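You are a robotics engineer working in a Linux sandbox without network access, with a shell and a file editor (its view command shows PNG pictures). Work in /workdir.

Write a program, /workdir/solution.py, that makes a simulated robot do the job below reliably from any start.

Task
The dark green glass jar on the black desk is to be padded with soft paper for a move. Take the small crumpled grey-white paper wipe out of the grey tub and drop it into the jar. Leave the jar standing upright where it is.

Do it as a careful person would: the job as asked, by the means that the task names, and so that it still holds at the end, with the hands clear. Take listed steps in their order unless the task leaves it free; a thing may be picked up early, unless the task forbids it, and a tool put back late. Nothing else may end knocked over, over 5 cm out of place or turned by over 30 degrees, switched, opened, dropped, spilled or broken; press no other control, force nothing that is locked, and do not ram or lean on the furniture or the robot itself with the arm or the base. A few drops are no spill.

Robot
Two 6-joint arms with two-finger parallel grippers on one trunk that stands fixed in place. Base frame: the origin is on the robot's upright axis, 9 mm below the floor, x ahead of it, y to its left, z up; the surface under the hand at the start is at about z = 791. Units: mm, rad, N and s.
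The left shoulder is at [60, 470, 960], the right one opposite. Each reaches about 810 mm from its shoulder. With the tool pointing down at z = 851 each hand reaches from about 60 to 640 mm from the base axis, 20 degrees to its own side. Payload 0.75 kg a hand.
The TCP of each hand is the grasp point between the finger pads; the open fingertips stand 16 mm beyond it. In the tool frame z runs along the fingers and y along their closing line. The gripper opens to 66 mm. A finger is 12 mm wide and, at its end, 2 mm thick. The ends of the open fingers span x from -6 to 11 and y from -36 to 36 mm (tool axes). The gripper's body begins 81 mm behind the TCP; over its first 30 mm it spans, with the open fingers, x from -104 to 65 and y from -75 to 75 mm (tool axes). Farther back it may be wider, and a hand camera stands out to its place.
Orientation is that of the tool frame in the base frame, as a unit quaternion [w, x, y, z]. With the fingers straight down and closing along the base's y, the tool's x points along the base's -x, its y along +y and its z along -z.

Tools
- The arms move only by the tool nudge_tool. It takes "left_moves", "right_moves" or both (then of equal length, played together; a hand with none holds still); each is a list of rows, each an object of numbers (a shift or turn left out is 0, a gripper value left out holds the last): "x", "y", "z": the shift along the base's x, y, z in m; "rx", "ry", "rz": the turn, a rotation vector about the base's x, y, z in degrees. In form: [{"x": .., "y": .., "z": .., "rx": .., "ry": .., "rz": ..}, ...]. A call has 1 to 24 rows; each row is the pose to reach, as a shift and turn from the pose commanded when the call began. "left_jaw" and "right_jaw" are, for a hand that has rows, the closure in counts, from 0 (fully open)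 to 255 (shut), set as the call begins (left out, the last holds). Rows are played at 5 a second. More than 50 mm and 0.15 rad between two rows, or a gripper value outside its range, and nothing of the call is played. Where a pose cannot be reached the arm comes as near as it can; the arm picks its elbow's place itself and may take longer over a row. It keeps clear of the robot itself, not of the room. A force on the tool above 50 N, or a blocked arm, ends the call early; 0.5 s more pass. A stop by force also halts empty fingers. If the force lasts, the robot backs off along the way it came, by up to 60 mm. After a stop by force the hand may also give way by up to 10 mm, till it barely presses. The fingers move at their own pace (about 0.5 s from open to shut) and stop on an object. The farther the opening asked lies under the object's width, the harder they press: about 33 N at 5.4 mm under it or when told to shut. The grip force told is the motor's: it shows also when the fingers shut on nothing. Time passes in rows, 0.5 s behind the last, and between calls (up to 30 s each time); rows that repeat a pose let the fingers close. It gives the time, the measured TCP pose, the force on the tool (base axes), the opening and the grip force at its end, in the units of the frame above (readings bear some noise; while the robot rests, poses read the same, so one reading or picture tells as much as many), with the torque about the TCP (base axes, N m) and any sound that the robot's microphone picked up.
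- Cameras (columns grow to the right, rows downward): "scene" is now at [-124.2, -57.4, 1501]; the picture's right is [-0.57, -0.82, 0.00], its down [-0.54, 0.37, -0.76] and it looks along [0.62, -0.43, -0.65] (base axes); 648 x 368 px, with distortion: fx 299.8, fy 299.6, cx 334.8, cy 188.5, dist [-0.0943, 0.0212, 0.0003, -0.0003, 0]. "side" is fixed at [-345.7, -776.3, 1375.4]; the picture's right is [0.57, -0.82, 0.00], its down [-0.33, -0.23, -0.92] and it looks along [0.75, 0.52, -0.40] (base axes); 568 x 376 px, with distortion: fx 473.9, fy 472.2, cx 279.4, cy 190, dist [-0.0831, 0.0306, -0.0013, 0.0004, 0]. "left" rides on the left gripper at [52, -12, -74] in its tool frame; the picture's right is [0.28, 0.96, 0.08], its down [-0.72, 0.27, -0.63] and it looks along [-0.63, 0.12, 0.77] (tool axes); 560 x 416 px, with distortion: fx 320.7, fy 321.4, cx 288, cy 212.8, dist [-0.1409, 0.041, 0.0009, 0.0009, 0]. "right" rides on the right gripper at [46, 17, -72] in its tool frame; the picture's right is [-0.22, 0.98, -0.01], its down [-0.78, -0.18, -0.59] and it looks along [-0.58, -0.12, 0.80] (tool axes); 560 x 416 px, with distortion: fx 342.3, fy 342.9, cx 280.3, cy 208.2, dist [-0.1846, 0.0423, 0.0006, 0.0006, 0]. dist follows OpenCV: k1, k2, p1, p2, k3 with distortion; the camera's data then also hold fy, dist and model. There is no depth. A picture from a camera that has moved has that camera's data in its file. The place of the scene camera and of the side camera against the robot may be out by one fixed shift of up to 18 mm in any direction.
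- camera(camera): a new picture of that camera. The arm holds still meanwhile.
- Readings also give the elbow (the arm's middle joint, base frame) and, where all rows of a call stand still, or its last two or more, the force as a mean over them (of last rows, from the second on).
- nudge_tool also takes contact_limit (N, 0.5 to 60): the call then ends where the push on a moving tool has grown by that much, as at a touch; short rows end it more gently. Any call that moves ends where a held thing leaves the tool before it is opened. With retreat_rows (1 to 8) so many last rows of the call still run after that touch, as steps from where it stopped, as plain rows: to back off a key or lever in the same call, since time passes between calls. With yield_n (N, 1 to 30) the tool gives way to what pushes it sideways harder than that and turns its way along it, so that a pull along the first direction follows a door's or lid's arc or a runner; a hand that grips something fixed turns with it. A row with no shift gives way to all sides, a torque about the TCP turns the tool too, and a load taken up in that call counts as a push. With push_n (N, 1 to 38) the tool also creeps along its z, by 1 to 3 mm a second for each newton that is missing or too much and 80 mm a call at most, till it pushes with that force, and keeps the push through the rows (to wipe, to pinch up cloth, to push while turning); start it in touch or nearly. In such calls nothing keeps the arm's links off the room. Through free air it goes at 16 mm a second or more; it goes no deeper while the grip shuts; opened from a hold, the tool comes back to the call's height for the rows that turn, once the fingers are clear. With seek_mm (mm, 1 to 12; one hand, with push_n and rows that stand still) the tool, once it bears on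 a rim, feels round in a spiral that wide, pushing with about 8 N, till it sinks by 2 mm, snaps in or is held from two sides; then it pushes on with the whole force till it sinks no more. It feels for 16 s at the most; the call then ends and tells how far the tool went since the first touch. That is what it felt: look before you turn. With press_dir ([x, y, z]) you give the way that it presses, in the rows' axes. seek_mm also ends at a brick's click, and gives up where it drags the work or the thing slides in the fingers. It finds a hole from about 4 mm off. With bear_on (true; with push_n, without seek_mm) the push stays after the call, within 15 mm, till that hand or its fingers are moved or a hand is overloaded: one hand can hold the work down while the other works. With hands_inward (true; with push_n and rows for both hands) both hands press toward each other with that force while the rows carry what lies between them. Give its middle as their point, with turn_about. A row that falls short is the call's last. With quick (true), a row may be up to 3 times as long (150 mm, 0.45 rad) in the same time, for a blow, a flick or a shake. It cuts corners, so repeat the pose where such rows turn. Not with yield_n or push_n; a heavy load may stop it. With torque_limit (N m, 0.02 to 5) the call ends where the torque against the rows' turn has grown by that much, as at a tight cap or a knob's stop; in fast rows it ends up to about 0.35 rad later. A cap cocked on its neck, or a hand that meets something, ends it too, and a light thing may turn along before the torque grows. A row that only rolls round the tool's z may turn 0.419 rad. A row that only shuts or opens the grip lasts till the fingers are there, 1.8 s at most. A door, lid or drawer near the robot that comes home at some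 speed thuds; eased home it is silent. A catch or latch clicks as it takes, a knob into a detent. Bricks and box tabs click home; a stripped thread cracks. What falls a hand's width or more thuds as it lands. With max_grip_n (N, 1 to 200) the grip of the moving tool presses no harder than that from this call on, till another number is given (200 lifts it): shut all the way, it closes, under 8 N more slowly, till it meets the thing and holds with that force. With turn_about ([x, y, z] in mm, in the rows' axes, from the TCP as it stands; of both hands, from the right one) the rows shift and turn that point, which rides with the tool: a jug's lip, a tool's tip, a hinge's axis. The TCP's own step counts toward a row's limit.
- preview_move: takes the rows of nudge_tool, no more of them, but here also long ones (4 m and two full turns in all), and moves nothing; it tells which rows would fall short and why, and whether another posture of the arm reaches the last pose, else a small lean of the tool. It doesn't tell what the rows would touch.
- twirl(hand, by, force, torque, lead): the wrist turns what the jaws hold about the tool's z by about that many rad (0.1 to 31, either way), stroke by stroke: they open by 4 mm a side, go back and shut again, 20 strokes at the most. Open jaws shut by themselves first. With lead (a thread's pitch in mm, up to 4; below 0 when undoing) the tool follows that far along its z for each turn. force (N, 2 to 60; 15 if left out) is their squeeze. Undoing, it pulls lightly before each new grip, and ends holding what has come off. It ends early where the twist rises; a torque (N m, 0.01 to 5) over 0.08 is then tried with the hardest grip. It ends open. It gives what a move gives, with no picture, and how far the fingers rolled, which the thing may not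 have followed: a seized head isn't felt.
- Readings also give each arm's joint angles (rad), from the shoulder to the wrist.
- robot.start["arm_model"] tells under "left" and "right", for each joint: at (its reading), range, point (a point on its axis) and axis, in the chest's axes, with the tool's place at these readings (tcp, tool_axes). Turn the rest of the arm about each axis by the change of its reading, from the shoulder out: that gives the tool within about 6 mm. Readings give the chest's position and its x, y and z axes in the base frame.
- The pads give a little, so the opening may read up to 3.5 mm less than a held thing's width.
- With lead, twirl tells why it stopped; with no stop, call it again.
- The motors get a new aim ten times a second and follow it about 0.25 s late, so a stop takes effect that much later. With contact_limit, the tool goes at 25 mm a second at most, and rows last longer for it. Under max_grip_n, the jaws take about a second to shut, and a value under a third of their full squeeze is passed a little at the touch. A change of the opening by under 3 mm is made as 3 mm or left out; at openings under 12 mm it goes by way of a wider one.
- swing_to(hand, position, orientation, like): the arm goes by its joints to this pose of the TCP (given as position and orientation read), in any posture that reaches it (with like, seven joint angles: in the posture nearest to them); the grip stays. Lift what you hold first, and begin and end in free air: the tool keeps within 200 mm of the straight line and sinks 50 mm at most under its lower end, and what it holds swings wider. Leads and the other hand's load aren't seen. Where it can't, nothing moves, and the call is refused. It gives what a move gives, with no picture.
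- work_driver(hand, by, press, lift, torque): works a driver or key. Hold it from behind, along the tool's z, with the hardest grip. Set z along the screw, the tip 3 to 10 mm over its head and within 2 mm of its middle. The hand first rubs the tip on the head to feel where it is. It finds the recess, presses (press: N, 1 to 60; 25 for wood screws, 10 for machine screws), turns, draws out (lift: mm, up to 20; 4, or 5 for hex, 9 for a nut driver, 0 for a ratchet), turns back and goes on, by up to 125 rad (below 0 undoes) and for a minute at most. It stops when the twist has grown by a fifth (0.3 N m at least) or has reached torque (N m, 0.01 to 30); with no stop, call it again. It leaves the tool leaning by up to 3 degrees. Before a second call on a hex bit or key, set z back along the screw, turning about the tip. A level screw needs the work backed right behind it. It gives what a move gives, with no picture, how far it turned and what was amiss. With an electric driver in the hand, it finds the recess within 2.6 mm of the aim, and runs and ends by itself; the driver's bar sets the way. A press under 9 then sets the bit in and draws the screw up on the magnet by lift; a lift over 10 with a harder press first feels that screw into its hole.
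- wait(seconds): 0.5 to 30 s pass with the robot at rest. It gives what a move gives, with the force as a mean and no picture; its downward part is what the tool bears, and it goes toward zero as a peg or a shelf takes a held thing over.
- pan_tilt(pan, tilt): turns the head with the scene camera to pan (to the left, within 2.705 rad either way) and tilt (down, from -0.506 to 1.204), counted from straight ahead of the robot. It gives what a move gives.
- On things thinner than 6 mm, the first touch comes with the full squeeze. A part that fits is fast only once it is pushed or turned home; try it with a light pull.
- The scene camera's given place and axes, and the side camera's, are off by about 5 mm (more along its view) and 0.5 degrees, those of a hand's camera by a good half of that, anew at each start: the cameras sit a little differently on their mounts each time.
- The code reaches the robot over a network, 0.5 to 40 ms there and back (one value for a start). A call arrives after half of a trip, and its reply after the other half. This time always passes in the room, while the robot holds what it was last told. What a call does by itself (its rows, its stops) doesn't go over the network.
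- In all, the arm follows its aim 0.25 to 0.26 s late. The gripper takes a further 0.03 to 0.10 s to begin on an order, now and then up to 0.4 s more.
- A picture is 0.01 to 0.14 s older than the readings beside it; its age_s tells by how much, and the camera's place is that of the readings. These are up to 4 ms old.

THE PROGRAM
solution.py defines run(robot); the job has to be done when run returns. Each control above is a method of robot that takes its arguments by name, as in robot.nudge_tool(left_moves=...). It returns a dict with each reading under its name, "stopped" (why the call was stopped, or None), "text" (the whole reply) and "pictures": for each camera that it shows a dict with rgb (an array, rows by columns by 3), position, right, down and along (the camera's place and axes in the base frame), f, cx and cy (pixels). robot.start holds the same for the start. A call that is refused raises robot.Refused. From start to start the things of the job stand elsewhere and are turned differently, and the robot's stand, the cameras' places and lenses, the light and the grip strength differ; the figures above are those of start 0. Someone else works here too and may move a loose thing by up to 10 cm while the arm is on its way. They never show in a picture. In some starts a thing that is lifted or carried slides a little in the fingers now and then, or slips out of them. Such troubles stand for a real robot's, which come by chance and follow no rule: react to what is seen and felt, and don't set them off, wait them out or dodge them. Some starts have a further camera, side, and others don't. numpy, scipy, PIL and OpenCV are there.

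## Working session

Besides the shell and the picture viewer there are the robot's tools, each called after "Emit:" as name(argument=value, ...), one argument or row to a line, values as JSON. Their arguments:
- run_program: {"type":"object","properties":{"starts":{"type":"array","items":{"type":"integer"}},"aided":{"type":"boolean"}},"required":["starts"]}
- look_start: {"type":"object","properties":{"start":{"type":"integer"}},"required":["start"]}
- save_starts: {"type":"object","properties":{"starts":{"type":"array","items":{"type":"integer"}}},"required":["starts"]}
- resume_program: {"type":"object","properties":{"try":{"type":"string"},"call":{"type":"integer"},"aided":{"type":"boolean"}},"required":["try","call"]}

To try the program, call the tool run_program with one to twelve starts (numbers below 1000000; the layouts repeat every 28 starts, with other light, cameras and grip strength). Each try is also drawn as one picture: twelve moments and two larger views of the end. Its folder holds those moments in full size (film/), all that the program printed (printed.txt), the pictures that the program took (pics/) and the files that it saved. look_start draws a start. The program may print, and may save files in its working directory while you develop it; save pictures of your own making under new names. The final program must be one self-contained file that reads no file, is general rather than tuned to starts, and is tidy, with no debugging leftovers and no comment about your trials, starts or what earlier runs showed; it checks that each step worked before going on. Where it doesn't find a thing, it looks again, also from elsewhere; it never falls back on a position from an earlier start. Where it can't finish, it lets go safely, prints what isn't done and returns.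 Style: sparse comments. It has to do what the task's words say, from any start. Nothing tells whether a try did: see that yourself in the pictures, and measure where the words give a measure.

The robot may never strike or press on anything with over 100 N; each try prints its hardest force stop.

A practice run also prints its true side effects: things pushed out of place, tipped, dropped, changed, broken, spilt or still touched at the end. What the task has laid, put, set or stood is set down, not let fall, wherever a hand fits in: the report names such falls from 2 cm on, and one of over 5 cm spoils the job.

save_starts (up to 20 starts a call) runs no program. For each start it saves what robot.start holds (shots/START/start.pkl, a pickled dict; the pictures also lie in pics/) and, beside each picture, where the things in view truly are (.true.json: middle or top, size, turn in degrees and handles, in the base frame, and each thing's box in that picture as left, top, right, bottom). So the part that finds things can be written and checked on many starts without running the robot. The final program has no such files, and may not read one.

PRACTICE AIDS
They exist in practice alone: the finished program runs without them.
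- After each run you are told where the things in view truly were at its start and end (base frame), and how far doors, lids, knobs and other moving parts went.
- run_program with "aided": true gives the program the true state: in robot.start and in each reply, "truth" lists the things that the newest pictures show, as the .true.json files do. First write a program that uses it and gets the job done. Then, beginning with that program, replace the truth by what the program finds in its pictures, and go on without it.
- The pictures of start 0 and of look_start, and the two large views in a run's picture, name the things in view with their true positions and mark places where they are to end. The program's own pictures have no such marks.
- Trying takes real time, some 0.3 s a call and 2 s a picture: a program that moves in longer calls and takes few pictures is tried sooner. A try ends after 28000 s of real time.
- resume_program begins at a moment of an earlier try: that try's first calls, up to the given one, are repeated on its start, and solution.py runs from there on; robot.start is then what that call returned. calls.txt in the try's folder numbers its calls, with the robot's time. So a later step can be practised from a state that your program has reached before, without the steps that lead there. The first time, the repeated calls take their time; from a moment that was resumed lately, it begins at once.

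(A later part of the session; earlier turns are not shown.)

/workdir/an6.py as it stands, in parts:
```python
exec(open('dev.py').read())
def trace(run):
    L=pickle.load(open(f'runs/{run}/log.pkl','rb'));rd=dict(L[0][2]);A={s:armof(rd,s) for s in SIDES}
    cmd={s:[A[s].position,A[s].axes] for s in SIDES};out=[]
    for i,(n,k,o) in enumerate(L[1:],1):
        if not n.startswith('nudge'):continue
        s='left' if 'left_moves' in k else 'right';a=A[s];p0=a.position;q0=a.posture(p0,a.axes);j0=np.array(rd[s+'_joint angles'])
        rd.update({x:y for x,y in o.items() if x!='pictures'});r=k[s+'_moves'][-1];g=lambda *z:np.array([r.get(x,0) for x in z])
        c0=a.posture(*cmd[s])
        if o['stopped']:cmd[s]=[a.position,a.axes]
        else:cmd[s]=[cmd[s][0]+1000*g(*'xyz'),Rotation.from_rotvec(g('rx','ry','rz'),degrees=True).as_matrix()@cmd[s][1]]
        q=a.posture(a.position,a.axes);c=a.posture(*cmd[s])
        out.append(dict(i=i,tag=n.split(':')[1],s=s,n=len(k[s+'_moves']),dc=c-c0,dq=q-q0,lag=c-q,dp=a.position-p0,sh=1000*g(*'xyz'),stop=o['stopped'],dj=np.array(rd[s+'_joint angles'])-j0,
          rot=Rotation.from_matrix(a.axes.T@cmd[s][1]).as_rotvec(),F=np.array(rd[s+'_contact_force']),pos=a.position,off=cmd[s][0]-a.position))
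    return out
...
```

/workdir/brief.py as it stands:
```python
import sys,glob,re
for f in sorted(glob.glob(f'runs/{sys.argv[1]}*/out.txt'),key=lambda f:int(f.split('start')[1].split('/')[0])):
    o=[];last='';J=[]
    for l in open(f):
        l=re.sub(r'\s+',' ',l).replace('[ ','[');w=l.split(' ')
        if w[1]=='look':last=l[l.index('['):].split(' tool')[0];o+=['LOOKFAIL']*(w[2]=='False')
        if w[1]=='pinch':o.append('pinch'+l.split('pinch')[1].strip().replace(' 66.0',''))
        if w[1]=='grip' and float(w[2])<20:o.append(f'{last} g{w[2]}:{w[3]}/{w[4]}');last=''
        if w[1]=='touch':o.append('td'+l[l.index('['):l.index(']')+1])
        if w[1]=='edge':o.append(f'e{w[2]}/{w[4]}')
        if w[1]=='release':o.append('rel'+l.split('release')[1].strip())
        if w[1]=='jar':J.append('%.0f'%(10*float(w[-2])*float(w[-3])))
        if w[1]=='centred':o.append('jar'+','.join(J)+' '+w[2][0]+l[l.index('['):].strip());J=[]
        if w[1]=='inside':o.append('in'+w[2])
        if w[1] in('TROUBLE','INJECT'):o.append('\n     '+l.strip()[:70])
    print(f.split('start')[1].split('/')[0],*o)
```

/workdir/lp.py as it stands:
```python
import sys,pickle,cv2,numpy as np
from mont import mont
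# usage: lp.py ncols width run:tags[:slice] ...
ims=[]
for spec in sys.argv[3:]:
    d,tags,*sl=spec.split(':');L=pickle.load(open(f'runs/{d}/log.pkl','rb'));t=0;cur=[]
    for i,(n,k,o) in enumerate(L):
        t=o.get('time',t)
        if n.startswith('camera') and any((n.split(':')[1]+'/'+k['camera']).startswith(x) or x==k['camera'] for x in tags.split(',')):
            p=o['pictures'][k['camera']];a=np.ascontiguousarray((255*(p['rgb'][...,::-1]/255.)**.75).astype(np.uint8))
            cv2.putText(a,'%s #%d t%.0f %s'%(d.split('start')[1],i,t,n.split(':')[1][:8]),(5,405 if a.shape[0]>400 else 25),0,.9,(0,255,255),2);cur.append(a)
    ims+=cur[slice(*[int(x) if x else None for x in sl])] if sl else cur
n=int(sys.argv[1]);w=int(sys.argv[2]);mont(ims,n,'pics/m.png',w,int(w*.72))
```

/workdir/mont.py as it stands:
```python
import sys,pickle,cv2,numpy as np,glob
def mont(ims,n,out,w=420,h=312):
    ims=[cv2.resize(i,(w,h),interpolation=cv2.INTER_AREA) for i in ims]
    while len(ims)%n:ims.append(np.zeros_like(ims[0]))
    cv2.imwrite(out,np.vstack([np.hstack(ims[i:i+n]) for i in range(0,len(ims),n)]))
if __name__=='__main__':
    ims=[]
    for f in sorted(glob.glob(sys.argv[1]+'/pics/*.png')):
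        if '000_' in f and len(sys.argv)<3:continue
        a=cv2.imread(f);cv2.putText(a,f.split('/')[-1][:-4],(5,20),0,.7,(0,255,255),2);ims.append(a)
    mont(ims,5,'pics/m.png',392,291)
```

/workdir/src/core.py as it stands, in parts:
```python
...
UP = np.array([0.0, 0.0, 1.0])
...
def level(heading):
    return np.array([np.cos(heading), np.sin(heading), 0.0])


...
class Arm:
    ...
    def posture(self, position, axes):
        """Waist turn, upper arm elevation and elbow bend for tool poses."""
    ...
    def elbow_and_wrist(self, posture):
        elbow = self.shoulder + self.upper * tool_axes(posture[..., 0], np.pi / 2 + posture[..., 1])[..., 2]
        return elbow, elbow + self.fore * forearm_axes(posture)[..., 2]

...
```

Emit:
run_program(
  starts=[97,100,108,109,110,112],
  aided=true,
)

```text
start 97: the program ran to its end; ended at 51 s after 44 calls; force stops 0; side effects: none; picture: runs/022_start97/film.png
truly, at the start (base frame, mm): crumpled wipe middle [648.0, 193.0, 810.0]; pen jar middle [623.0, 597.0, 859.0], turned 108.0 degrees; synthesizer high b key middle [294.0, 631.0, 906.0], turned to -0.0 degrees (shut 0.0, open 4.0); synthesizer high a key middle [278.0, 650.0, 906.0], turned to -0.0 degrees (shut 0.0, open 4.0); set list middle [419.0, 471.0, 795.0], its own corners [[233.0, 452.0, 795.0], [385.0, 287.0, 797.0], [605.0, 491.0, 795.0], [453.0, 656.0, 795.0]], 100% lying open; synthesizer high a sharp key middle [322.0, 669.0, 916.0], turned to -0.0 degrees (shut 0.0, open 4.0); synthesizer high g key middle [262.0, 670.0, 906.0], turned to -0.0 degrees (shut 0.0, open 4.0); synthesizer high g sharp key middle [306.0, 689.0, 916.0], turned to -0.0 degrees (shut 0.0, open 4.0); synthesizer high f key middle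 [246.0, 690.0, 906.0], turned to -0.0 degrees (shut 0.0, open 4.0); synthesizer high f sharp key middle [290.0, 709.0, 916.0], turned to -0.0 degrees (shut 0.0, open 4.0); synthesizer high e key middle [230.0, 710.0, 906.0], turned to -0.0 degrees (shut 0.0, open 4.0); synthesizer volume knob middle [371.0, 733.0, 958.0], turned to 0.0 degrees (shut 0.0, open 270.0); synthesizer high d key middle [214.0, 730.0, 906.0], turned to -0.0 degrees (shut 0.0, open 4.0); synthesizer high d sharp key middle [258.0, 749.0, 916.0], turned to -0.0 degrees (shut 0.0, open 4.0)
truly, at the end (base frame, mm): crumpled wipe middle [616.0, 594.0, 821.0]; pen jar middle [623.0, 597.0, 859.0], turned 108.0 degrees; set list middle [419.0, 471.0, 795.0], its own corners [[233.0, 452.0, 795.0], [385.0, 287.0, 797.0], [605.0, 491.0, 795.0], [453.0, 656.0, 795.0]], 100% lying open; coiled data cable middle [652.0, 453.0, 797.0]; synthesizer high a sharp key middle [322.0, 669.0, 916.0], turned to -0.0 degrees (shut 0.0, open 4.0); synthesizer volume knob middle [371.0, 733.0, 958.0], turned to 0.0 degrees (shut 0.0, open 270.0); synthesizer high b key middle [294.0, 631.0, 906.0], turned to -0.0 degrees (shut 0.0, open 4.0); synthesizer tempo knob middle [410.0, 776.0, 1003.0], turned to 0.0 degrees (shut 0.0, open 270.0); synthesizer high g sharp key middle [306.0, 689.0, 916.0], turned to -0.0 degrees (shut 0.0, open 4.0); synthesizer high a key middle [278.0, 650.0, 906.0], turned to -0.0 degrees (shut 0.0, open 4.0); drinking glass middle [663.0, 729.0, 862.0], turned -15.0 degrees; synthesizer high f sharp key middle [290.0, 709.0, 916.0], turned to -0.0 degrees (shut 0.0, open 4.0); synthesizer high g key middle [262.0, 670.0, 906.0], turned to -0.0 degrees (shut 0.0, open 4.0); orange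 patch cable source plug middle [436.0, 792.0, 1185.0], turned -51.0 degrees; synthesizer spread knob middle [378.0, 815.0, 1003.0], turned to 270.0 degrees (shut 0.0, open 270.0); synthesizer release knob middle [329.0, 785.0, 958.0], turned to 0.0 degrees (shut 0.0, open 270.0)
truly, parts that move: synthesizer high b key turns from 0 (shut) to 4 (open) degrees: -0 at the start, -0 to -0 on the way, -0 at the end; synthesizer high a key turns from 0 (shut) to 4 (open) degrees: -0 at the start, -0 to -0 on the way, -0 at the end; synthesizer high a sharp key turns from 0 (shut) to 4 (open) degrees: -0 at the start, -0 to -0 on the way, -0 at the end; synthesizer high g key turns from 0 (shut) to 4 (open) degrees: -0 at the start, -0 to -0 on the way, -0 at the end; synthesizer high g sharp key turns from 0 (shut) to 4 (open) degrees: -0 at the start, -0 to -0 on the way, -0 at the end; synthesizer high f key turns from 0 (shut) to 4 (open) degrees: -0 at the start, -0 to -0 on the way, -0 at the end; synthesizer high f sharp key turns from 0 (shut) to 4 (open) degrees: -0 at the start, -0 to -0 on the way, -0 at the end; synthesizer high e key turns from 0 (shut) to 4 (open) degrees: -0 at the start, -0 to -0 on the way, -0 at the end
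22 MOVED crumpled wipe [648.0, 193.0, 810.0] [652.0, 190.0, 810.0]
22 MOVED grey parts tub [651.0, 157.0, 842.0] [655.0, 154.0, 842.0]
23 MOVED crumpled wipe [652.0, 190.0, 810.0] [656.0, 188.0, 810.0]
23 MOVED grey parts tub [655.0, 154.0, 842.0] [659.0, 152.0, 842.0]
The wipe is in the jar.

start 100: the program ran to its end; ended at 58 s after 47 calls; force stops 0; side effects: none; picture: runs/022_start100/film.png
truly, at the start (base frame, mm): crumpled wipe middle [589.0, -4.0, 793.0]; pen jar middle [777.0, 317.0, 841.0], turned -13.0 degrees; travel flask middle [635.0, -803.0, 1157.0], turned -85.0 degrees; book middle [368.0, -464.0, 743.0], turned 8.0 degrees; arm lamp light switch middle [663.0, -685.0, 824.0], turned to -0.0 degrees (shut 0.0, open 50.0); set list middle [554.0, 350.0, 779.0], its own corners [[391.0, 435.0, 778.0], [425.0, 217.0, 780.0], [716.0, 264.0, 778.0], [682.0, 482.0, 778.0]], 100% lying open; laptop enter button middle [707.0, -613.0, 835.0], slid to -0.0 (shut 0.0, open 3.0); synthesizer high b key middle [538.0, 548.0, 887.0], turned to -0.0 degrees (shut 0.0, open 4.0); book middle [362.0, -461.0, 709.0], turned 5.0 degrees; synthesizer high a key middle [536.0, 573.0, 887.0], turned to -0.0 degrees (shut 0.0, open 4.0); book middle [355.0, -463.0, 676.0], turned 7.0 degrees; synthesizer high a sharp key middle [582.0, 564.0, 897.0], turned to -0.0 degrees (shut 0.0, open 4.0); synthesizer high g key middle [534.0, 598.0, 887.0], turned to -0.0 degrees (shut 0.0, open 4.0)
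truly, at the end (base frame, mm): crumpled wipe middle [775.0, 306.0, 802.0]; pen jar middle [777.0, 317.0, 841.0], turned -13.0 degrees; set list middle [554.0, 350.0, 779.0], its own corners [[391.0, 435.0, 778.0], [425.0, 217.0, 780.0], [716.0, 264.0, 778.0], [682.0, 482.0, 778.0]], 100% lying open; synthesizer power switch middle [703.0, 564.0, 979.0], turned to -0.0 degrees (shut 0.0, open 50.0); coiled data cable middle [706.0, 175.0, 780.0]; drinking glass middle [823.0, 406.0, 847.0], turned -41.0 degrees; synthesizer high a sharp key middle [582.0, 564.0, 897.0], turned to -0.0 degrees (shut 0.0, open 4.0); synthesizer high b key middle [538.0, 548.0, 887.0], turned to -0.0 degrees (shut 0.0, open 4.0); synthesizer volume knob middle [657.0, 590.0, 938.0], turned to 0.0 degrees (shut 0.0, open 270.0); synthesizer tempo knob middle [712.0, 603.0, 983.0], turned to 0.0 degrees (shut 0.0, open 270.0); travel flask middle [635.0, -803.0, 1157.0], turned -85.0 degrees; synthesizer high g sharp key middle [580.0, 589.0, 897.0], turned to -0.0 degrees (shut 0.0, open 4.0); synthesizer high a key middle [536.0, 573.0, 887.0], turned to -0.0 degrees (shut 0.0, open 4.0); modular synth power switch middle [809.0, 549.0, 1159.0], turned to -0.0 degrees (shut 0.0, open 50.0); synthesizer high g key middle [534.0, 598.0, 887.0], turned to -0.0 degrees (shut 0.0, open 4.0); synthesizer high f sharp key middle [578.0, 614.0, 897.0], turned to -0.0 degrees (shut 0.0, open 4.0)
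truly, parts that move: arm lamp light switch turns from 0 (shut) to 50 (open) degrees: -0 at the start, -0 to -0 on the way, -0 at the end; laptop enter button slides from 0 (shut) to 3 (open) mm: -0 at the start, -0 to -0 on the way, -0 at the end; synthesizer high b key turns from 0 (shut) to 4 (open) degrees: -0 at the start, -0 to -0 on the way, -0 at the end; synthesizer high a key turns from 0 (shut) to 4 (open) degrees: -0 at the start, -0 to -0 on the way, -0 at the end; synthesizer high a sharp key turns from 0 (shut) to 4 (open) degrees: -0 at the start, -0 to -0 on the way, -0 at the end; synthesizer high g key turns from 0 (shut) to 4 (open) degrees: -0 at the start, -0 to -0 on the way, -0 at the end; synthesizer power switch turns from 0 (shut) to 50 (open) degrees: -0 at the start, -0 to -0 on the way, -0 at the end; synthesizer volume knob turns from 0 (shut) to 270 (open) degrees: 0 at the start, 0 to 0 on the way, 0 at the end
The wipe is in the jar.

start 108: the program ran to its end; ended at 59 s after 48 calls; force stops 0; side effects: none; picture: runs/022_start108/film.png
truly, at the start (base frame, mm): crumpled wipe middle [413.0, -85.0, 787.0]; pen jar middle [693.0, 193.0, 835.0], turned -175.0 degrees; grey parts tub middle [391.0, -111.0, 817.0], turned -97.0 degrees; set list middle [451.0, 263.0, 773.0], its own corners [[311.0, 379.0, 772.0], [300.0, 161.0, 774.0], [591.0, 147.0, 772.0], [601.0, 365.0, 772.0]], 100% lying open; synthesizer high b key middle [476.0, 457.0, 880.0], turned to -0.0 degrees (shut 0.0, open 4.0); computer mouse middle [310.0, -368.0, 792.0], turned -93.0 degrees; synthesizer high a key middle [479.0, 482.0, 880.0], turned to -0.0 degrees (shut 0.0, open 4.0); synthesizer high a sharp key middle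 [522.0, 464.0, 890.0], turned to -0.0 degrees (shut 0.0, open 4.0); synthesizer high g key middle [482.0, 506.0, 880.0], turned to -0.0 degrees (shut 0.0, open 4.0); synthesizer high g sharp key middle [525.0, 489.0, 890.0], turned to -0.0 degrees (shut 0.0, open 4.0); synthesizer power switch middle [638.0, 439.0, 971.0], turned to -0.0 degrees (shut 0.0, open 50.0); coiled data cable middle [613.0, 108.0, 774.0]; synthesizer volume knob middle [599.0, 474.0, 930.0], turned to 0.0 degrees (shut 0.0, open 270.0); synthesizer high f key middle [485.0, 531.0, 880.0], turned to -0.0 degrees (shut 0.0, open 4.0); synthesizer high f sharp key middle [527.0, 513.0, 890.0], turned to -0.0 degrees (shut 0.0, open 4.0)
truly, at the end (base frame, mm): crumpled wipe middle [690.0, 196.0, 798.0]; pen jar middle [693.0, 193.0, 835.0], turned -175.0 degrees; synthesizer power switch middle [638.0, 439.0, 971.0], turned to -0.0 degrees (shut 0.0, open 50.0); coiled data cable middle [613.0, 108.0, 774.0]; set list middle [451.0, 263.0, 773.0], its own corners [[311.0, 379.0, 772.0], [300.0, 161.0, 774.0], [591.0, 147.0, 772.0], [601.0, 365.0, 772.0]], 100% lying open; drinking glass middle [752.0, 295.0, 838.0], turned -96.0 degrees; synthesizer volume knob middle [599.0, 474.0, 930.0], turned to 0.0 degrees (shut 0.0, open 270.0); synthesizer high a sharp key middle [522.0, 464.0, 890.0], turned to -0.0 degrees (shut 0.0, open 4.0); synthesizer tempo knob middle [655.0, 476.0, 974.0], turned to 0.0 degrees (shut 0.0, open 270.0); synthesizer high b key middle [476.0, 457.0, 880.0], turned to -0.0 degrees (shut 0.0, open 4.0); modular synth power switch middle [738.0, 403.0, 1147.0], turned to -0.0 degrees (shut 0.0, open 50.0); travel flask middle [296.0, -865.0, 1146.0], turned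 -97.0 degrees; synthesizer high g sharp key middle [525.0, 489.0, 890.0], turned to -0.0 degrees (shut 0.0, open 4.0); synthesizer high a key middle [479.0, 482.0, 880.0], turned to -0.0 degrees (shut 0.0, open 4.0); orange patch cable source plug middle [684.0, 469.0, 1151.0], turned -97.0 degrees; synthesizer high f sharp key middle [527.0, 513.0, 890.0], turned to -0.0 degrees (shut 0.0, open 4.0)
truly, parts that move: synthesizer high b key turns from 0 (shut) to 4 (open) degrees: -0 at the start, -0 to -0 on the way, -0 at the end; synthesizer high a key turns from 0 (shut) to 4 (open) degrees: -0 at the start, -0 to -0 on the way, -0 at the end; synthesizer high a sharp key turns from 0 (shut) to 4 (open) degrees: -0 at the start, -0 to -0 on the way, -0 at the end; synthesizer high g key turns from 0 (shut) to 4 (open) degrees: -0 at the start, -0 to -0 on the way, -0 at the end; synthesizer high g sharp key turns from 0 (shut) to 4 (open) degrees: -0 at the start, -0 to -0 on the way, -0 at the end; synthesizer power switch turns from 0 (shut) to 50 (open) degrees: -0 at the start, -0 to -0 on the way, -0 at the end; synthesizer volume knob turns from 0 (shut) to 270 (open) degrees: 0 at the start, 0 to 0 on the way, 0 at the end; synthesizer high f key turns from 0 (shut) to 4 (open) degrees: -0 at the start, -0 to -0 on the way, -0 at the end
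The wipe is in the jar.

start 109: the program ran to its end; ended at 74 s after 66 calls; force stops 0; side effects: none; picture: runs/022_start109/film.png
truly, at the start (base frame, mm): crumpled wipe middle [381.0, -143.0, 719.0]; pen jar middle [606.0, 2.0, 763.0], turned 180.0 degrees; grey parts tub middle [361.0, -166.0, 746.0], turned -97.0 degrees; set list middle [416.0, 179.0, 706.0], its own corners [[287.0, 286.0, 706.0], [277.0, 85.0, 708.0], [545.0, 73.0, 706.0], [554.0, 274.0, 706.0]], 100% lying open; synthesizer high b key middle [439.0, 359.0, 805.0], turned to -0.0 degrees (shut 0.0, open 4.0); synthesizer high a key middle [441.0, 381.0, 805.0], turned to -0.0 degrees (shut 0.0, open 4.0); synthesizer high a sharp key middle [481.0, 365.0, 814.0], turned to -0.0 degrees (shut 0.0, open 4.0); synthesizer power switch middle [589.0, 342.0, 889.0], turned to -0.0 degrees (shut 0.0, open 50.0); synthesizer high g key middle [444.0, 404.0, 805.0], turned to -0.0 degrees (shut 0.0, open 4.0); synthesizer high g sharp key middle [483.0, 388.0, 814.0], turned to -0.0 degrees (shut 0.0, open 4.0); computer mouse middle [372.0, -377.0, 724.0], turned -131.0 degrees; synthesizer volume knob middle [552.0, 375.0, 852.0], turned to 0.0 degrees (shut 0.0, open 270.0); orange patch cable source plug middle [631.0, 370.0, 1055.0], turned -97.0 degrees; coiled data cable middle [519.0, -4.0, 708.0]; synthesizer high f sharp key middle [486.0, 411.0, 814.0], turned to -0.0 degrees (shut 0.0, open 4.0); synthesizer high f key middle [446.0, 427.0, 805.0], turned to -0.0 degrees (shut 0.0, open 4.0)
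truly, at the end (base frame, mm): crumpled wipe middle [616.0, -3.0, 724.0]; pen jar middle [606.0, 2.0, 763.0], turned 180.0 degrees; coiled data cable middle [519.0, -4.0, 708.0]; travel flask middle [276.0, -861.0, 1050.0], turned -97.0 degrees; set list middle [416.0, 179.0, 706.0], its own corners [[287.0, 286.0, 706.0], [277.0, 85.0, 708.0], [545.0, 73.0, 706.0], [554.0, 274.0, 706.0]], 100% lying open; grey parts tub middle [358.0, -164.0, 746.0], turned -97.0 degrees; drinking glass middle [666.0, 155.0, 766.0], turned -122.0 degrees; arm lamp arm middle [356.0, -704.0, 1383.0], turned to 0.0 degrees (shut 0.0, open 60.0); synthesizer high b key middle [439.0, 359.0, 805.0], turned to -0.0 degrees (shut 0.0, open 4.0); synthesizer high a sharp key middle [481.0, 365.0, 814.0], turned to -0.0 degrees (shut 0.0, open 4.0); synthesizer volume knob middle [552.0, 375.0, 852.0], turned to 0.0 degrees (shut 0.0, open 270.0); synthesizer high a key middle [441.0, 381.0, 805.0], turned to -0.0 degrees (shut 0.0, open 4.0); synthesizer tempo knob middle [604.0, 376.0, 892.0], turned to 0.0 degrees (shut 0.0, open 270.0); synthesizer high g sharp key middle [483.0, 388.0, 814.0], turned to -0.0 degrees (shut 0.0, open 4.0); small carton left flap middle [355.0, -965.0, 1229.0], turned to 31.9 degrees (shut 0.0, open 120.0); synthesizer high g key middle [444.0, 404.0, 805.0], turned to -0.0 degrees (shut 0.0, open 4.0)
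truly, parts that move: synthesizer high b key turns from 0 (shut) to 4 (open) degrees: -0 at the start, -0 to -0 on the way, -0 at the end; synthesizer high a key turns from 0 (shut) to 4 (open) degrees: -0 at the start, -0 to -0 on the way, -0 at the end; synthesizer high a sharp key turns from 0 (shut) to 4 (open) degrees: -0 at the start, -0 to -0 on the way, -0 at the end; synthesizer power switch turns from 0 (shut) to 50 (open) degrees: -0 at the start, -0 to -0 on the way, -0 at the end; synthesizer high g key turns from 0 (shut) to 4 (open) degrees: -0 at the start, -0 to -0 on the way, -0 at the end; synthesizer high g sharp key turns from 0 (shut) to 4 (open) degrees: -0 at the start, -0 to -0 on the way, -0 at the end; synthesizer volume knob turns from 0 (shut) to 270 (open) degrees: 0 at the start, 0 to 0 on the way, 0 at the end; synthesizer high f sharp key turns from 0 (shut) to 4 (open) degrees: -0 at the start, -0 to -0 on the way, -0 at the end
35 MOVED grey parts tub [361.0, -165.0, 746.0] [357.0, -163.0, 746.0]
The wipe is in the jar.

start 110: the program ran to its end; ended at 71 s after 62 calls; force stops 0; side effects: none; picture: runs/022_start110/film.png
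truly, at the start (base frame, mm): crumpled wipe middle [379.0, -137.0, 784.0]; pen jar middle [640.0, 170.0, 831.0], turned 103.0 degrees; grey parts tub middle [359.0, -167.0, 815.0], turned -90.0 degrees; set list middle [373.0, 211.0, 770.0], its own corners [[220.0, 309.0, 769.0], [237.0, 92.0, 771.0], [526.0, 114.0, 769.0], [509.0, 330.0, 769.0]], 100% lying open; synthesizer high b key middle [374.0, 407.0, 876.0], turned to -0.0 degrees (shut 0.0, open 4.0); coiled data cable middle [508.0, 28.0, 771.0]; synthesizer high a sharp key middle [419.0, 419.0, 886.0], turned to -0.0 degrees (shut 0.0, open 4.0); synthesizer high a key middle [374.0, 431.0, 876.0], turned to -0.0 degrees (shut 0.0, open 4.0); computer mouse middle [330.0, -384.0, 788.0], turned -99.0 degrees; synthesizer high g sharp key middle [418.0, 444.0, 886.0], turned to -0.0 degrees (shut 0.0, open 4.0); synthesizer high g key middle [374.0, 456.0, 876.0], turned to -0.0 degrees (shut 0.0, open 4.0); synthesizer volume knob middle [494.0, 438.0, 927.0], turned to 0.0 degrees (shut 0.0, open 270.0); synthesizer high f sharp key middle [418.0, 469.0, 886.0], turned to -0.0 degrees (shut 0.0, open 4.0); synthesizer high f key middle [374.0, 481.0, 876.0], turned to -0.0 degrees (shut 0.0, open 4.0)
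truly, at the end (base frame, mm): crumpled wipe middle [634.0, 171.0, 795.0]; pen jar middle [640.0, 170.0, 831.0], turned 103.0 degrees; drinking glass middle [675.0, 263.0, 837.0], turned -85.0 degrees; set list middle [373.0, 211.0, 770.0], its own corners [[220.0, 309.0, 769.0], [237.0, 92.0, 771.0], [526.0, 114.0, 769.0], [509.0, 330.0, 769.0]], 100% lying open; synthesizer volume knob middle [494.0, 438.0, 927.0], turned to 0.0 degrees (shut 0.0, open 270.0); synthesizer tempo knob middle [549.0, 447.0, 971.0], turned to 0.0 degrees (shut 0.0, open 270.0); coiled data cable middle [508.0, 28.0, 771.0]; synthesizer high a sharp key middle [419.0, 419.0, 886.0], turned to -0.0 degrees (shut 0.0, open 4.0); modular synth power switch middle [640.0, 385.0, 1144.0], turned to -0.0 degrees (shut 0.0, open 50.0); synthesizer high b key middle [374.0, 407.0, 876.0], turned to -0.0 degrees (shut 0.0, open 4.0); synthesizer high g sharp key middle [418.0, 444.0, 886.0], turned to -0.0 degrees (shut 0.0, open 4.0); orange patch cable source plug middle [579.0, 444.0, 1147.0], turned -90.0 degrees; synthesizer high a key middle [374.0, 431.0, 876.0], turned to -0.0 degrees (shut 0.0, open 4.0); modular synth pan knob middle [724.0, 371.0, 1139.0], turned to 135.0 degrees (shut 0.0, open 270.0); synthesizer spread knob middle [549.0, 496.0, 971.0], turned to 270.0 degrees (shut 0.0, open 270.0); synthesizer high f sharp key middle [418.0, 469.0, 886.0], turned to -0.0 degrees (shut 0.0, open 4.0)
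truly, parts that move: synthesizer high b key turns from 0 (shut) to 4 (open) degrees: -0 at the start, -0 to -0 on the way, -0 at the end; synthesizer high a sharp key turns from 0 (shut) to 4 (open) degrees: -0 at the start, -0 to -0 on the way, -0 at the end; synthesizer high a key turns from 0 (shut) to 4 (open) degrees: -0 at the start, -0 to -0 on the way, -0 at the end; synthesizer high g sharp key turns from 0 (shut) to 4 (open) degrees: -0 at the start, -0 to -0 on the way, -0 at the end; synthesizer high g key turns from 0 (shut) to 4 (open) degrees: -0 at the start, -0 to -0 on the way, -0 at the end; synthesizer volume knob turns from 0 (shut) to 270 (open) degrees: 0 at the start, 0 to 0 on the way, 0 at the end; synthesizer high f sharp key turns from 0 (shut) to 4 (open) degrees: -0 at the start, -0 to -0 on the way, -0 at the end; synthesizer high f key turns from 0 (shut) to 4 (open) degrees: -0 at the start, -0 to -0 on the way, -0 at the end
The wipe is in the jar.

start 112: the program ran to its end; ended at 57 s after 47 calls; force stops 0; side effects: none; picture: runs/022_start112/film.png
truly, at the start (base frame, mm): crumpled wipe middle [377.0, -635.0, 806.0]; pen jar middle [700.0, -565.0, 854.0], turned 37.0 degrees
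truly, at the end (base frame, mm): crumpled wipe middle [705.0, -563.0, 811.0]; pen jar middle [700.0, -565.0, 854.0], turned 37.0 degrees; coiled data cable middle [559.0, -564.0, 793.0]; set list middle [603.0, -359.0, 791.0], its own corners [[548.0, -183.0, 791.0], [418.0, -362.0, 793.0], [658.0, -536.0, 791.0], [787.0, -356.0, 791.0]], 100% lying open; drinking glass middle [840.0, -493.0, 859.0], turned -121.0 degrees; synthesizer high b key middle [732.0, -207.0, 900.0], turned to -0.0 degrees (shut 0.0, open 4.0); synthesizer high a sharp key middle [775.0, -227.0, 910.0], turned to -0.0 degrees (shut 0.0, open 4.0); synthesizer volume knob middle [847.0, -261.0, 952.0], turned to 0.0 degrees (shut 0.0, open 270.0); synthesizer high a key middle [748.0, -188.0, 900.0], turned to -0.0 degrees (shut 0.0, open 4.0); synthesizer tempo knob middle [895.0, -291.0, 996.0], turned to 0.0 degrees (shut 0.0, open 270.0); synthesizer high g sharp key middle [791.0, -207.0, 910.0], turned to -0.0 degrees (shut 0.0, open 4.0); grey parts tub middle [348.0, -646.0, 837.0], turned -130.0 degrees; synthesizer high g key middle [764.0, -169.0, 900.0], turned to -0.0 degrees (shut 0.0, open 4.0); synthesizer high f sharp key middle [807.0, -188.0, 910.0], turned to -0.0 degrees (shut 0.0, open 4.0); orange patch cable source plug middle [916.0, -313.0, 1176.0], turned -130.0 degrees; synthesizer high f key middle [780.0, -149.0, 900.0], turned to -0.0 degrees (shut 0.0, open 4.0)
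truly, parts that move: synthesizer high a sharp key turns from 0 (shut) to 4 (open) degrees: -0 at the start, -0 to -0 on the way, -0 at the end; synthesizer high b key turns from 0 (shut) to 4 (open) degrees: -0 at the start, -0 to -0 on the way, -0 at the end; synthesizer volume knob turns from 0 (shut) to 270 (open) degrees: 0 at the start, 0 to 0 on the way, 0 at the end; synthesizer tempo knob turns from 0 (shut) to 270 (open) degrees: 0 at the start, 0 to 0 on the way, 0 at the end; synthesizer high g sharp key turns from 0 (shut) to 4 (open) degrees: -0 at the start, -0 to -0 on the way, -0 at the end; synthesizer high a key turns from 0 (shut) to 4 (open) degrees: -0 at the start, -0 to -0 on the way, -0 at the end; synthesizer high g key turns from 0 (shut) to 4 (open) degrees: -0 at the start, -0 to -0 on the way, -0 at the end; synthesizer high f sharp key turns from 0 (shut) to 4 (open) degrees: -0 at the start, -0 to -0 on the way, -0 at the end
The wipe is in the jar.
```

```bash
cd /workdir && python brief.py 022; for s in 110 97; do sed -n '/look True 5/,/touch/p' runs/022_start$s/out.txt | sed 's/  */ /g; s/ g 6.*//' | cut -c1-90; done; python lp.py 6 280 022_start97:centre:-1 022_start100:centre:-1 022_start108:centre:-1 022_start109:centre:-1 022_start110:centre:-1 022_start112:centre:-1 022_start97:sees:0:1 022_start100:sees:0:1 022_start108:sees:0:1 022_start109:sees:0:1 022_start110:sees:0:1 022_start112:sees:0:1
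```

```text
97 pinch[-26. 25. 0.] clr 37 td[0.3 -0.2 3.3] [-0.5 -6.9 -6.4] m2.1 g11.0:14.5/1.9 e28.0/0.56 rel[39. 36. 180.] clr 63 e29.0/0.56 jar6,7,6,6 T[2. 0. 10.] in1.00  g5.0:4.0/0.1
100 pinch[-21. 40. -0.] clr 19 td[2.2 -0.7 -5.5] [-3.3 8.8 -0.5] m1.4 g11.0:9.9/3.9 e11.5/0.46 rel[5. 51. 180.] clr 56 e13.5/0.59 jar4,1,1,1 T[10. 0. 16.] in0.96  g5.0:5.9/0.1
108 pinch[-57. 20. 0.] clr 44 td[0.6 0.4 -6.2] [2.7 9.1 3.9] m1.1 g11.0:10.4/4.7 e7.0/0.51 rel[-7. 39. 180.] clr 30 e4.5/0.48 jar6,6,5,4 T[0. -4. 22.] in1.00  g5.0:5.2/0.1
109 pinch[-73. 40. 0.] clr 8 td[4.3 -1.8 1.6] [-2.3 -3.6 5. ] m1.3 g11.0:11.6/2.1 e13.0/0.43 rel[-10. 60. 180.] clr 35 e15.5/0.52 jar2,0,0,5,0 F[-24. -3. 72.] rel[-26. 45. 180.] clr 36 e32.5/0.55 jar5,2,3,3 T[-4. 0. 22.] in0.83  g5.0:5.5/0.0
110 pinch[-62. 30. 0.] clr 27 td[-0.2 -0.9 -5.2] [-6.9 1.7 -4.8] m1.4 g11.0:8.9/3.8  g5.0:6.2/5.7 e18.5/0.42 rel[-31. 36. -168.] clr 34 e22.5/0.56 jar5,4,5,5,5 T[0. 4. 20.] in1.00  g5.0:4.3/0.0
112 pinch[-28. 10. 0.] clr 49 td[-1.8 -0.9 -7.6] [-0.4 0.7 0.9] m0.8 g11.0:15.2/1.3 e7.0/0.42 rel[-40. 36. 180.] clr 59 e5.0/0.81 jar8,5,6,4 T[-7. 3. 18.] in1.00  g5.0:4.2/0.1
28 look True 5 [-6.9 1.7 -4.8] m1.4 tool [ 3.7 1.6 17.5]
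29 mv l [ 370.6 -132.4 793.2] err [ 0.5 -0.3 0. ] F28/3
30 mv l [ 370.6 -132.4 790.2] err [-0.1 1.2 -1.3] F7/5
30 mv l [ 370.6 -132.4 785.9] err [0.2 0. 2.6] F26/8
31 mv l [ 370.6 -132.4 785.5] err [ 1.1 -1.8 2.8] F28/7
32 mv l [ 370.6 -132.4 785.3] err [ 0.9 -1.6 2.7] F23/4
32 mv l [ 370.6 -132.4 785. ] err [ 0.7 -1.6 3. ] F25/2
33 mv l [ 370.6 -132.4 785. ] err [ 0.3 -1.2 2.9] F28/-0
34 mv l [ 370.6 -132.4 784.9] err [ 0.1 -1.1 2.9] F28/1
35 mv l [ 370.6 -132.4 784.8] err [-0.1 -0.8 3. ] F28/2
35 mv l [ 370.6 -132.4 784.8] err [-0.3 -0.8 2.9] F22/6
36 mv l [ 370.6 -132.4 784.7] err [-0.3 -0.7 3.1] F19/10
37 mv l [ 370.6 -132.4 790.8] err [-1.4 1.9 -2.9] F28/2
38 mv l [ 370.6 -132.4 790.9] err [-1.3 2.5 -2.7] F23/7
38 mv l [ 370.6 -132.4 791.2] err [-0.6 2. -3. ] F29/9
39 mv l [ 370.6 -132.4 791.2] err [ 0.1 0.7 -2.9] F28/7
40 mv l [ 370.6 -132.4 791.3] err [ 0.6 0.4 -2.5] F6/4
40 mv l [ 370.6 -132.4 791.8] err [ 0.3 0.4 -2.8] F14/-3
41 mv l [ 370.6 -132.4 792. ] err [-0.2 -0.9 0. ] F10/-2
41 touch [-0.2 -0.9 -5.2] tool [-3.4 6.3 11.3]
21 look True 5 [-0.5 -7.8 -6.6] m1.6 tool [-4. -1.9 29. ]
22 MOVED crumpled wipe [648.0, 193.0, 810.0] [652.0, 190.0, 810.0]
22 MOVED grey parts tub [651.0, 157.0, 842.0] [655.0, 154.0, 842.0]
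22 mv l [645.5 186.2 821. ] err [ 0.6 -1.4 -0.5] F28/4
22 look True 6 [-0.5 -6.9 -6.4] m2.1 tool [ 1.8 0.8 17.7]
23 MOVED crumpled wipe [652.0, 190.0, 810.0] [656.0, 188.0, 810.0]
23 MOVED grey parts tub [655.0, 154.0, 842.0] [659.0, 152.0, 842.0]
23 mv l [649.4 184.1 817.5] err [ 0.1 -0.6 2.8] F30/5
23 mv l [649.4 184.1 817.3] err [ 0.3 -0.6 2.5] F24/13
24 mv l [649.4 184.1 822.8] err [ 0. -0.6 -2.8] F9/2
25 mv l [649.4 184.1 823. ] err [-1.9 0.3 -2.7] F5/-2
26 mv l [649.4 184.1 823.3] err [ 0.3 -0.2 1.2] F26/-1
26 touch [ 0.3 -0.2 3.3] tool [ 4.8 7.4 13.7]
```

View /workdir/pics/m.png

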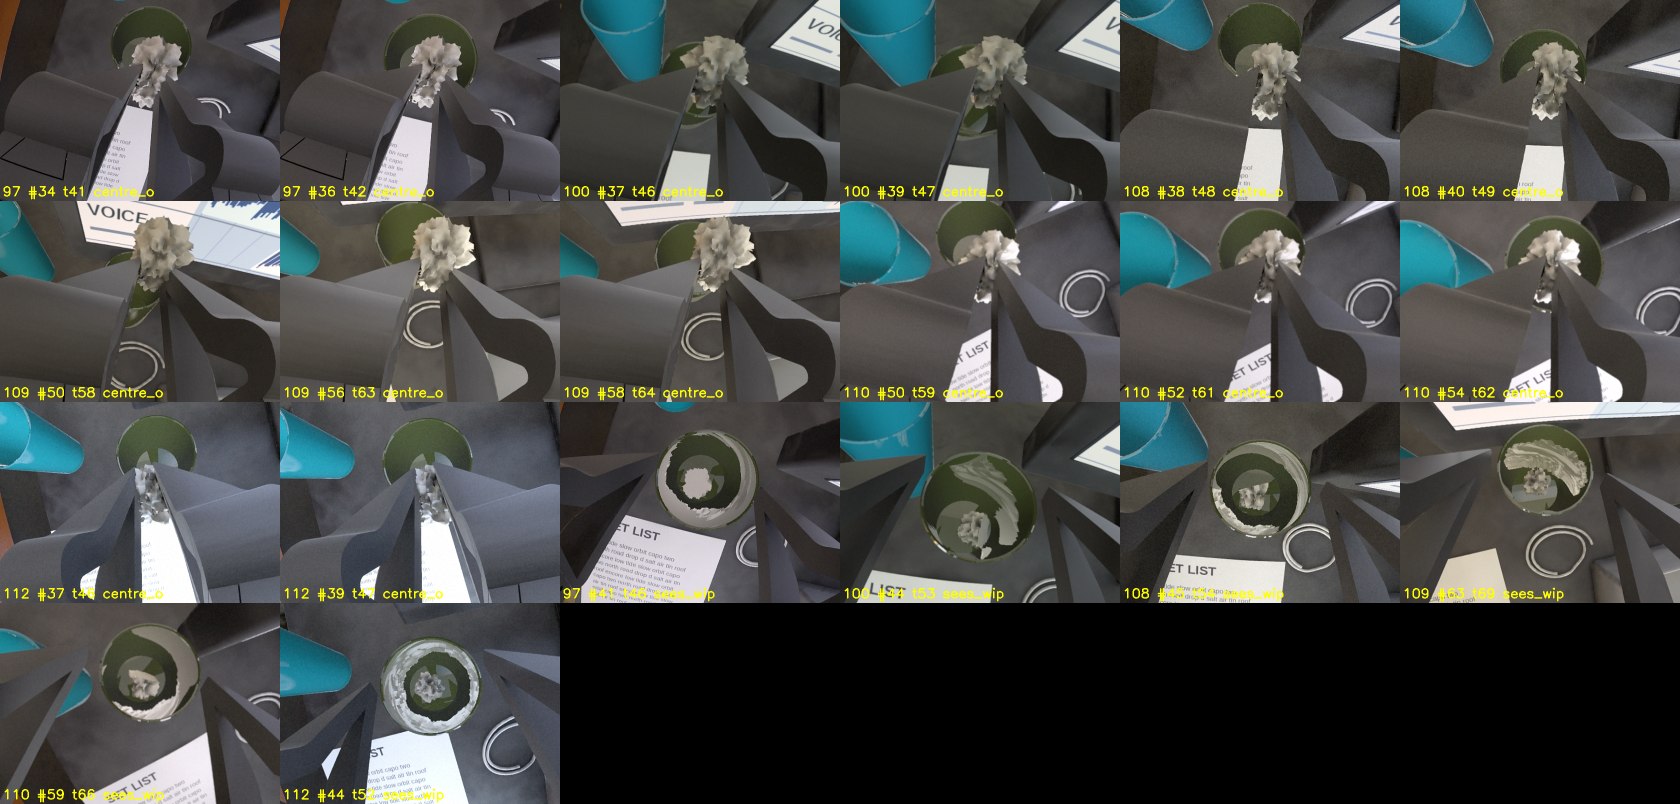

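```bash
cd /workdir && sed -n '/look True 5/,/centred True/p' runs/022_start109/out.txt | sed 's/  */ /g; s/ g [0-9].*//' | cut -c1-80; python lp.py 5 330 022_start109:pick:2:4 022_start109:look_for,centre:0:8
```

```text
29 look True 5 [-2.3 -3.6 5. ] m1.3 tool [ 6.2 -2.6 11.7]
30 mv l [ 377.4 -142.3 733.9] err [ 1.7 -1.8 1.6] F22/-1
30 mv l [ 377.4 -142.3 732.5] err [ 1.1 -1.1 2.9] F26/-4
31 mv l [ 377.4 -142.3 732.4] err [ 1. -0.7 2.8] F25/-2
32 mv l [ 377.4 -142.3 732.2] err [ 0.9 -0.2 3.1] F5/3
33 mv l [ 377.4 -142.3 732.3] err [ 0.8 -0.3 2.8] F23/8
33 mv l [ 377.4 -142.3 732.1] err [ 0.8 -0.1 2.9] F24/9
34 mv l [ 377.4 -142.3 732. ] err [ 0.8 -0.1 2.9] F18/13
35 MOVED grey parts tub [361.0, -165.0, 746.0] [357.0, -163.0, 746.0]
35 mv l [ 377.4 -142.3 737.9] err [-2.4 2. -2.6] F21/3
36 mv l [ 377.4 -142.3 738.3] err [-3.2 1.8 -2.9] F25/12
36 mv l [ 377.4 -142.3 738.4] err [-2.6 0.5 -3. ] F26/13
37 mv l [ 377.4 -142.3 738.4] err [-1.6 -1. -2.9] F26/12
38 mv l [ 377.4 -142.3 738.5] err [-1.7 0.2 -2.9] F13/3
39 mv l [ 377.4 -142.3 738.6] err [ 4.3 -1.8 4.9] F20/4
39 touch [ 4.3 -1.8 1.6] tool [18.7 -2.7 16.3]
40 grip 11.0 11.6 2.1
42 mv l [ 381.8 -144.1 763.5] err [ -1.7 3.3 -20.1] F29/-11
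43 mv l [ 372.7 -115.4 818.9] err [ 4.6 -0.1 0.3] F25/-8
45 mv l [353.5 -71.5 881.4] err [3.8 0.2 3.4] F21/-5
45 edge 13.0 q 0.43
45 release [-10. 60. 180.] clr 35
50 mv l [484.8 1.1 904.8] err [ 2.7 -1.3 6.1] F18/2
50 mv l [489.1 3.9 904.8] err [4.8 1.6 3.7] F6/5
50 jar [-17.2 -14.9 0.1] 0.46 0.42
52 mv l [564.1 18.9 904.8] err [3.3 1.6 1.3] F21/3
52 jar [ -8.5 -14.5 0.7] 0.10 0.03
54 mv l [579.1 -11.1 904.8] err [ 1.8 -2.1 -0.9] F26/3
54 jar [ 14.5 -52. -0.2] 0.01 0.03
56 mv l [489.1 -41.1 904.8] err [-0.7 -0. -8.1] F26/-7
56 jar [ -9.4 -14.4 -5. ] 0.94 0.57
56 edge 15.5 q 0.52
58 mv l [552.7 -6.9 882.6] err [1.9 2.2 7.9] F22/4
58 jar [ -5.3 -15.9 0.4] 0.10 0.03
58 centred False [-24. -3. 72.]
58 release [-26. 45. 180.] clr 36
60 mv l [476.5 5.1 902.8] err [ 1.3 0.7 -3.9] F21/-5
61 mv l [525.8 -52.1 902.8] err [-0.7 -0.2 2.5] F26/0
61 jar [ -1.2 -13. -0.3] 0.87 0.61
61 edge 32.5 q 0.55
63 mv l [548.8 3.3 883.6] err [-0.1 1.7 -7.1] F28/-5
63 jar [ -5.7 -10.8 5. ] 0.54 0.43
64 mv l [564.3 3.1 869.5] err [ 0.3 -1.5 8. ] F24/1
64 jar [ -3.8 -10. 2.6] 0.57 0.44
66 mv l [581.1 2.3 851.6] err [-0.9 1.9 -0.8] F23/3
66 jar [-3.7 -8.9 2.2] 0.47 0.58
66 centred True [-4. 0. 22.]
```

View /workdir/pics/m.png

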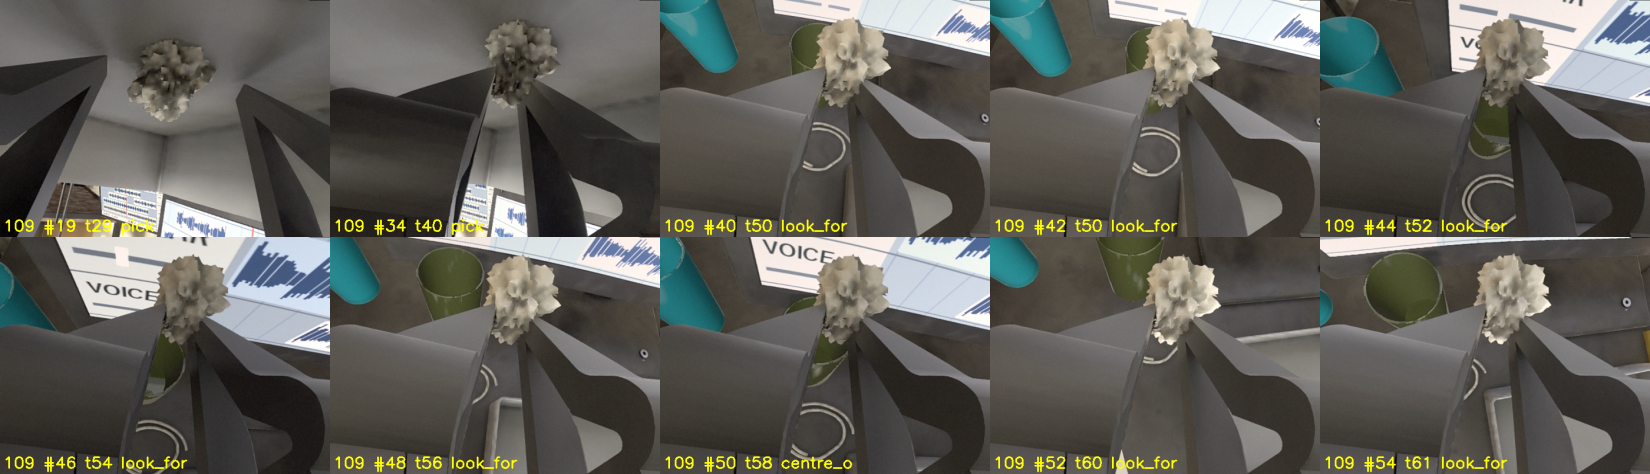

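```bash
cd /workdir && python - <<'EOF'
s=open('an6.py').read()
s=s.replace("pos=a.position,","pos=a.position,tq=tq(a,rd),")
s=s.replace("def trace(run):","""def tq(a,rd):
    F=np.array(rd[a.side+'_contact_force']);T=1000*np.array(rd[a.side+'_torque']);q=a.posture(a.position,a.axes);ax=np.cross(level(q[0]),UP);e,w=a.elbow_and_wrist(q)
    return np.array([(np.cross(a.position-p,F)+T)@x/1000 for p,x in((a.shoulder,UP),(a.shoulder,ax),(e,-ax))])
def trace(run):""")
open('an6.py','w').write(s)
EOF
cat > an8.py <<'EOF'
import sys;sys.argv=['','x']
exec(open('an6.py').read())
D=[];U=[]
for f in sorted(glob.glob('runs/01[3-9]*/log.pkl')):
    run=f.split('/')[1];T=[x for x in trace(run) if x['tag']=='pick']
    d=[x['tq'][1] for x in T if x['dp'][2]<-50 and x['dq'][1]<-.03];u=[x['tq'][1] for x in T if x['dp'][2]>50 and x['dq'][1]>.03]
    D+=d[-1:];U+=u[:1]
print(np.sort(D));print(np.sort(U))
for run in ['019_start%d'%s for s in(100,109,0)]+['022_start%d'%s for s in(100,108,109,110,112)]:
    T=[x for x in trace(run) if x['tag']=='pick'];T=T[[i for i,x in enumerate(T) if x['dp'][2]<-50][-1]:][:17];print(run)
    for n,f in(('dz ',lambda x:x['dp'][2]),('tq ',lambda x:x['tq'][1]),('lag',lambda x:1000*x['lag'][1]),('tqe',lambda x:x['tq'][2])):print(' ',n,*[('%.1f' if n[0]=='t' else '%.0f')%f(x) for x in T])
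EOF
python an8.py
```

```text
[-2.2 -2.2 -2.  -2.  -1.9 -1.8 -1.8 -1.6 -1.1 -1.  -0.8 -0.6 -0.5 -0.4  0.4  0.4  0.4  0.5  0.6  0.9  1.   2.2  2.3  2.4  2.4  2.5  2.5  2.6  2.7  2.7  2.8  2.8  2.9  2.9  3.2  3.3  3.3  3.3  3.6
  3.7  3.7  3.8  3.8  4.2]
[-5.8 -4.7 -4.7 -4.6 -4.5 -4.5 -4.5 -4.3 -4.2 -3.9 -3.5 -3.5 -3.5 -3.3 -3.1 -3.  -2.9 -2.7 -2.5 -2.3 -2.1 -1.5 -1.4 -0.9 -0.7 -0.7 -0.6 -0.3 -0.2 -0.1  0.1  0.3  0.7  0.8  0.9  1.5  2.   2.8]
019_start100
  dz  -70 -13 -3 1 3 2 0 0 0 -1 -1 0 -2 3 -1
  tq  -0.4 -1.0 -0.6 -1.4 -5.4 -0.8 0.5 -0.3 -0.7 -0.3 -1.0 -1.9 -1.2 -1.8 -3.8
  lag -12 -8 33 38 30 8 -1 -6 -14 -11 9 26 31 33 34
  tqe 4.8 5.1 -4.0 -4.2 3.4 -1.0 -2.3 1.6 3.6 4.6 0.6 -1.3 -4.3 -4.0 0.4
019_start109
  dz  -61 -16 -5 9 0 1 -2 -2 -5 -0 -0 0 0 -0
  tq  0.5 -1.0 -0.7 -6.0 -1.3 0.3 0.2 -0.2 0.2 -0.0 -0.9 -1.5 -1.8 -2.6
  lag -22 -21 29 27 -1 -15 -21 -23 -20 7 21 23 21 27
  tqe 3.8 4.6 -4.2 3.6 1.9 1.8 3.5 3.2 3.8 -2.6 -3.9 -3.7 -3.5 -2.0
019_start0
  dz  -76 -22 2 -2 2 0 -5 -2 -0 -0 0 0 0 1 2
  tq  2.5 -0.9 -0.2 -0.2 -3.2 1.8 2.6 5.2 8.6 10.6 2.6 -0.3 -2.7 -3.3 -3.7
  lag -22 -22 -19 14 18 -18 -15 -25 -33 -44 -13 2 9 13 15
  tqe -2.6 5.0 4.4 -3.8 2.0 -1.1 -2.9 -3.7 -6.1 -7.1 -2.9 -1.2 1.1 1.9 2.7
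022_start100
  dz  -79 -6 -1 -6 -5 -2 -0 0 0 8 0 13 81 59
  tq  -1.3 -2.0 3.8 3.9 0.0 -0.8 3.1 -2.4 -2.4 -2.0 1.0 -6.1 -1.1 -0.4
  lag -13 -12 -13 -14 -19 -23 12 12 -4 -17 -11 34 33 45
  tqe 5.7 6.2 -3.2 -3.5 3.2 5.4 -6.3 1.3 2.2 6.3 1.3 4.4 -3.9 -5.3
022_start108
  dz  -76 -24 5 -5 -2 -0 0 1 -1 2 -1 17 86 53
  tq  3.1 -2.9 -1.2 2.5 -1.6 10.0 3.0 1.8 -1.5 -3.1 1.9 0.1 1.4 1.5
  lag -19 -21 -19 -16 -23 -26 5 7 -31 -29 -27 23 29 44
  tqe -2.3 6.5 3.8 -1.2 5.5 -8.6 -6.1 -4.1 4.4 6.5 -0.9 -3.8 -5.9 -6.7
022_start109
  dz  -68 -1 -10 -1 -0 -0 0 -0 -0 -0 0 0 0 0 0 8 0
  tq  0.8 -0.4 -0.6 4.2 3.0 3.5 3.4 9.6 10.8 11.3 6.4 3.7 3.9 3.4 -0.6 -1.3 0.1
  lag -23 -20 -23 -2 8 4 -12 -29 -37 -42 -16 -37 -42 -32 -4 -4 -3
  tqe 3.4 4.1 4.2 -5.8 -5.8 -5.8 -2.7 -8.8 -9.7 -8.2 -7.1 1.5 1.5 1.8 2.2 3.8 2.0
022_start110
  dz  -72 -25 -3 -4 -0 -0 -0 0 -0 -0 0 -0 0 0 0 0 0
  tq  0.6 -1.7 -2.5 3.5 0.6 0.4 6.4 4.9 4.2 4.9 5.9 7.6 10.1 6.2 1.5 1.4 0.2
  lag -21 -25 -22 -26 -34 -32 -14 -1 5 2 -4 -18 -32 -12 -30 -34 -28
  tqe 2.3 5.4 5.8 -2.6 4.0 4.2 -7.2 -6.8 -7.0 -7.4 -8.0 -7.9 -8.7 -8.3 2.8 3.8 4.3
022_start112
  dz  -76 -21 2 -5 -3 -1 0 2 0 12 81 68
  tq  2.5 -0.6 -0.9 2.4 0.2 3.4 -0.3 -2.6 0.1 -3.6 -1.2 0.2
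  lag -19 -15 -15 -15 -18 -23 22 22 0 25 23 26
  tqe -2.8 4.3 5.0 -2.3 4.4 -0.5 -4.5 0.0 0.4 2.8 0.9 -4.4
```

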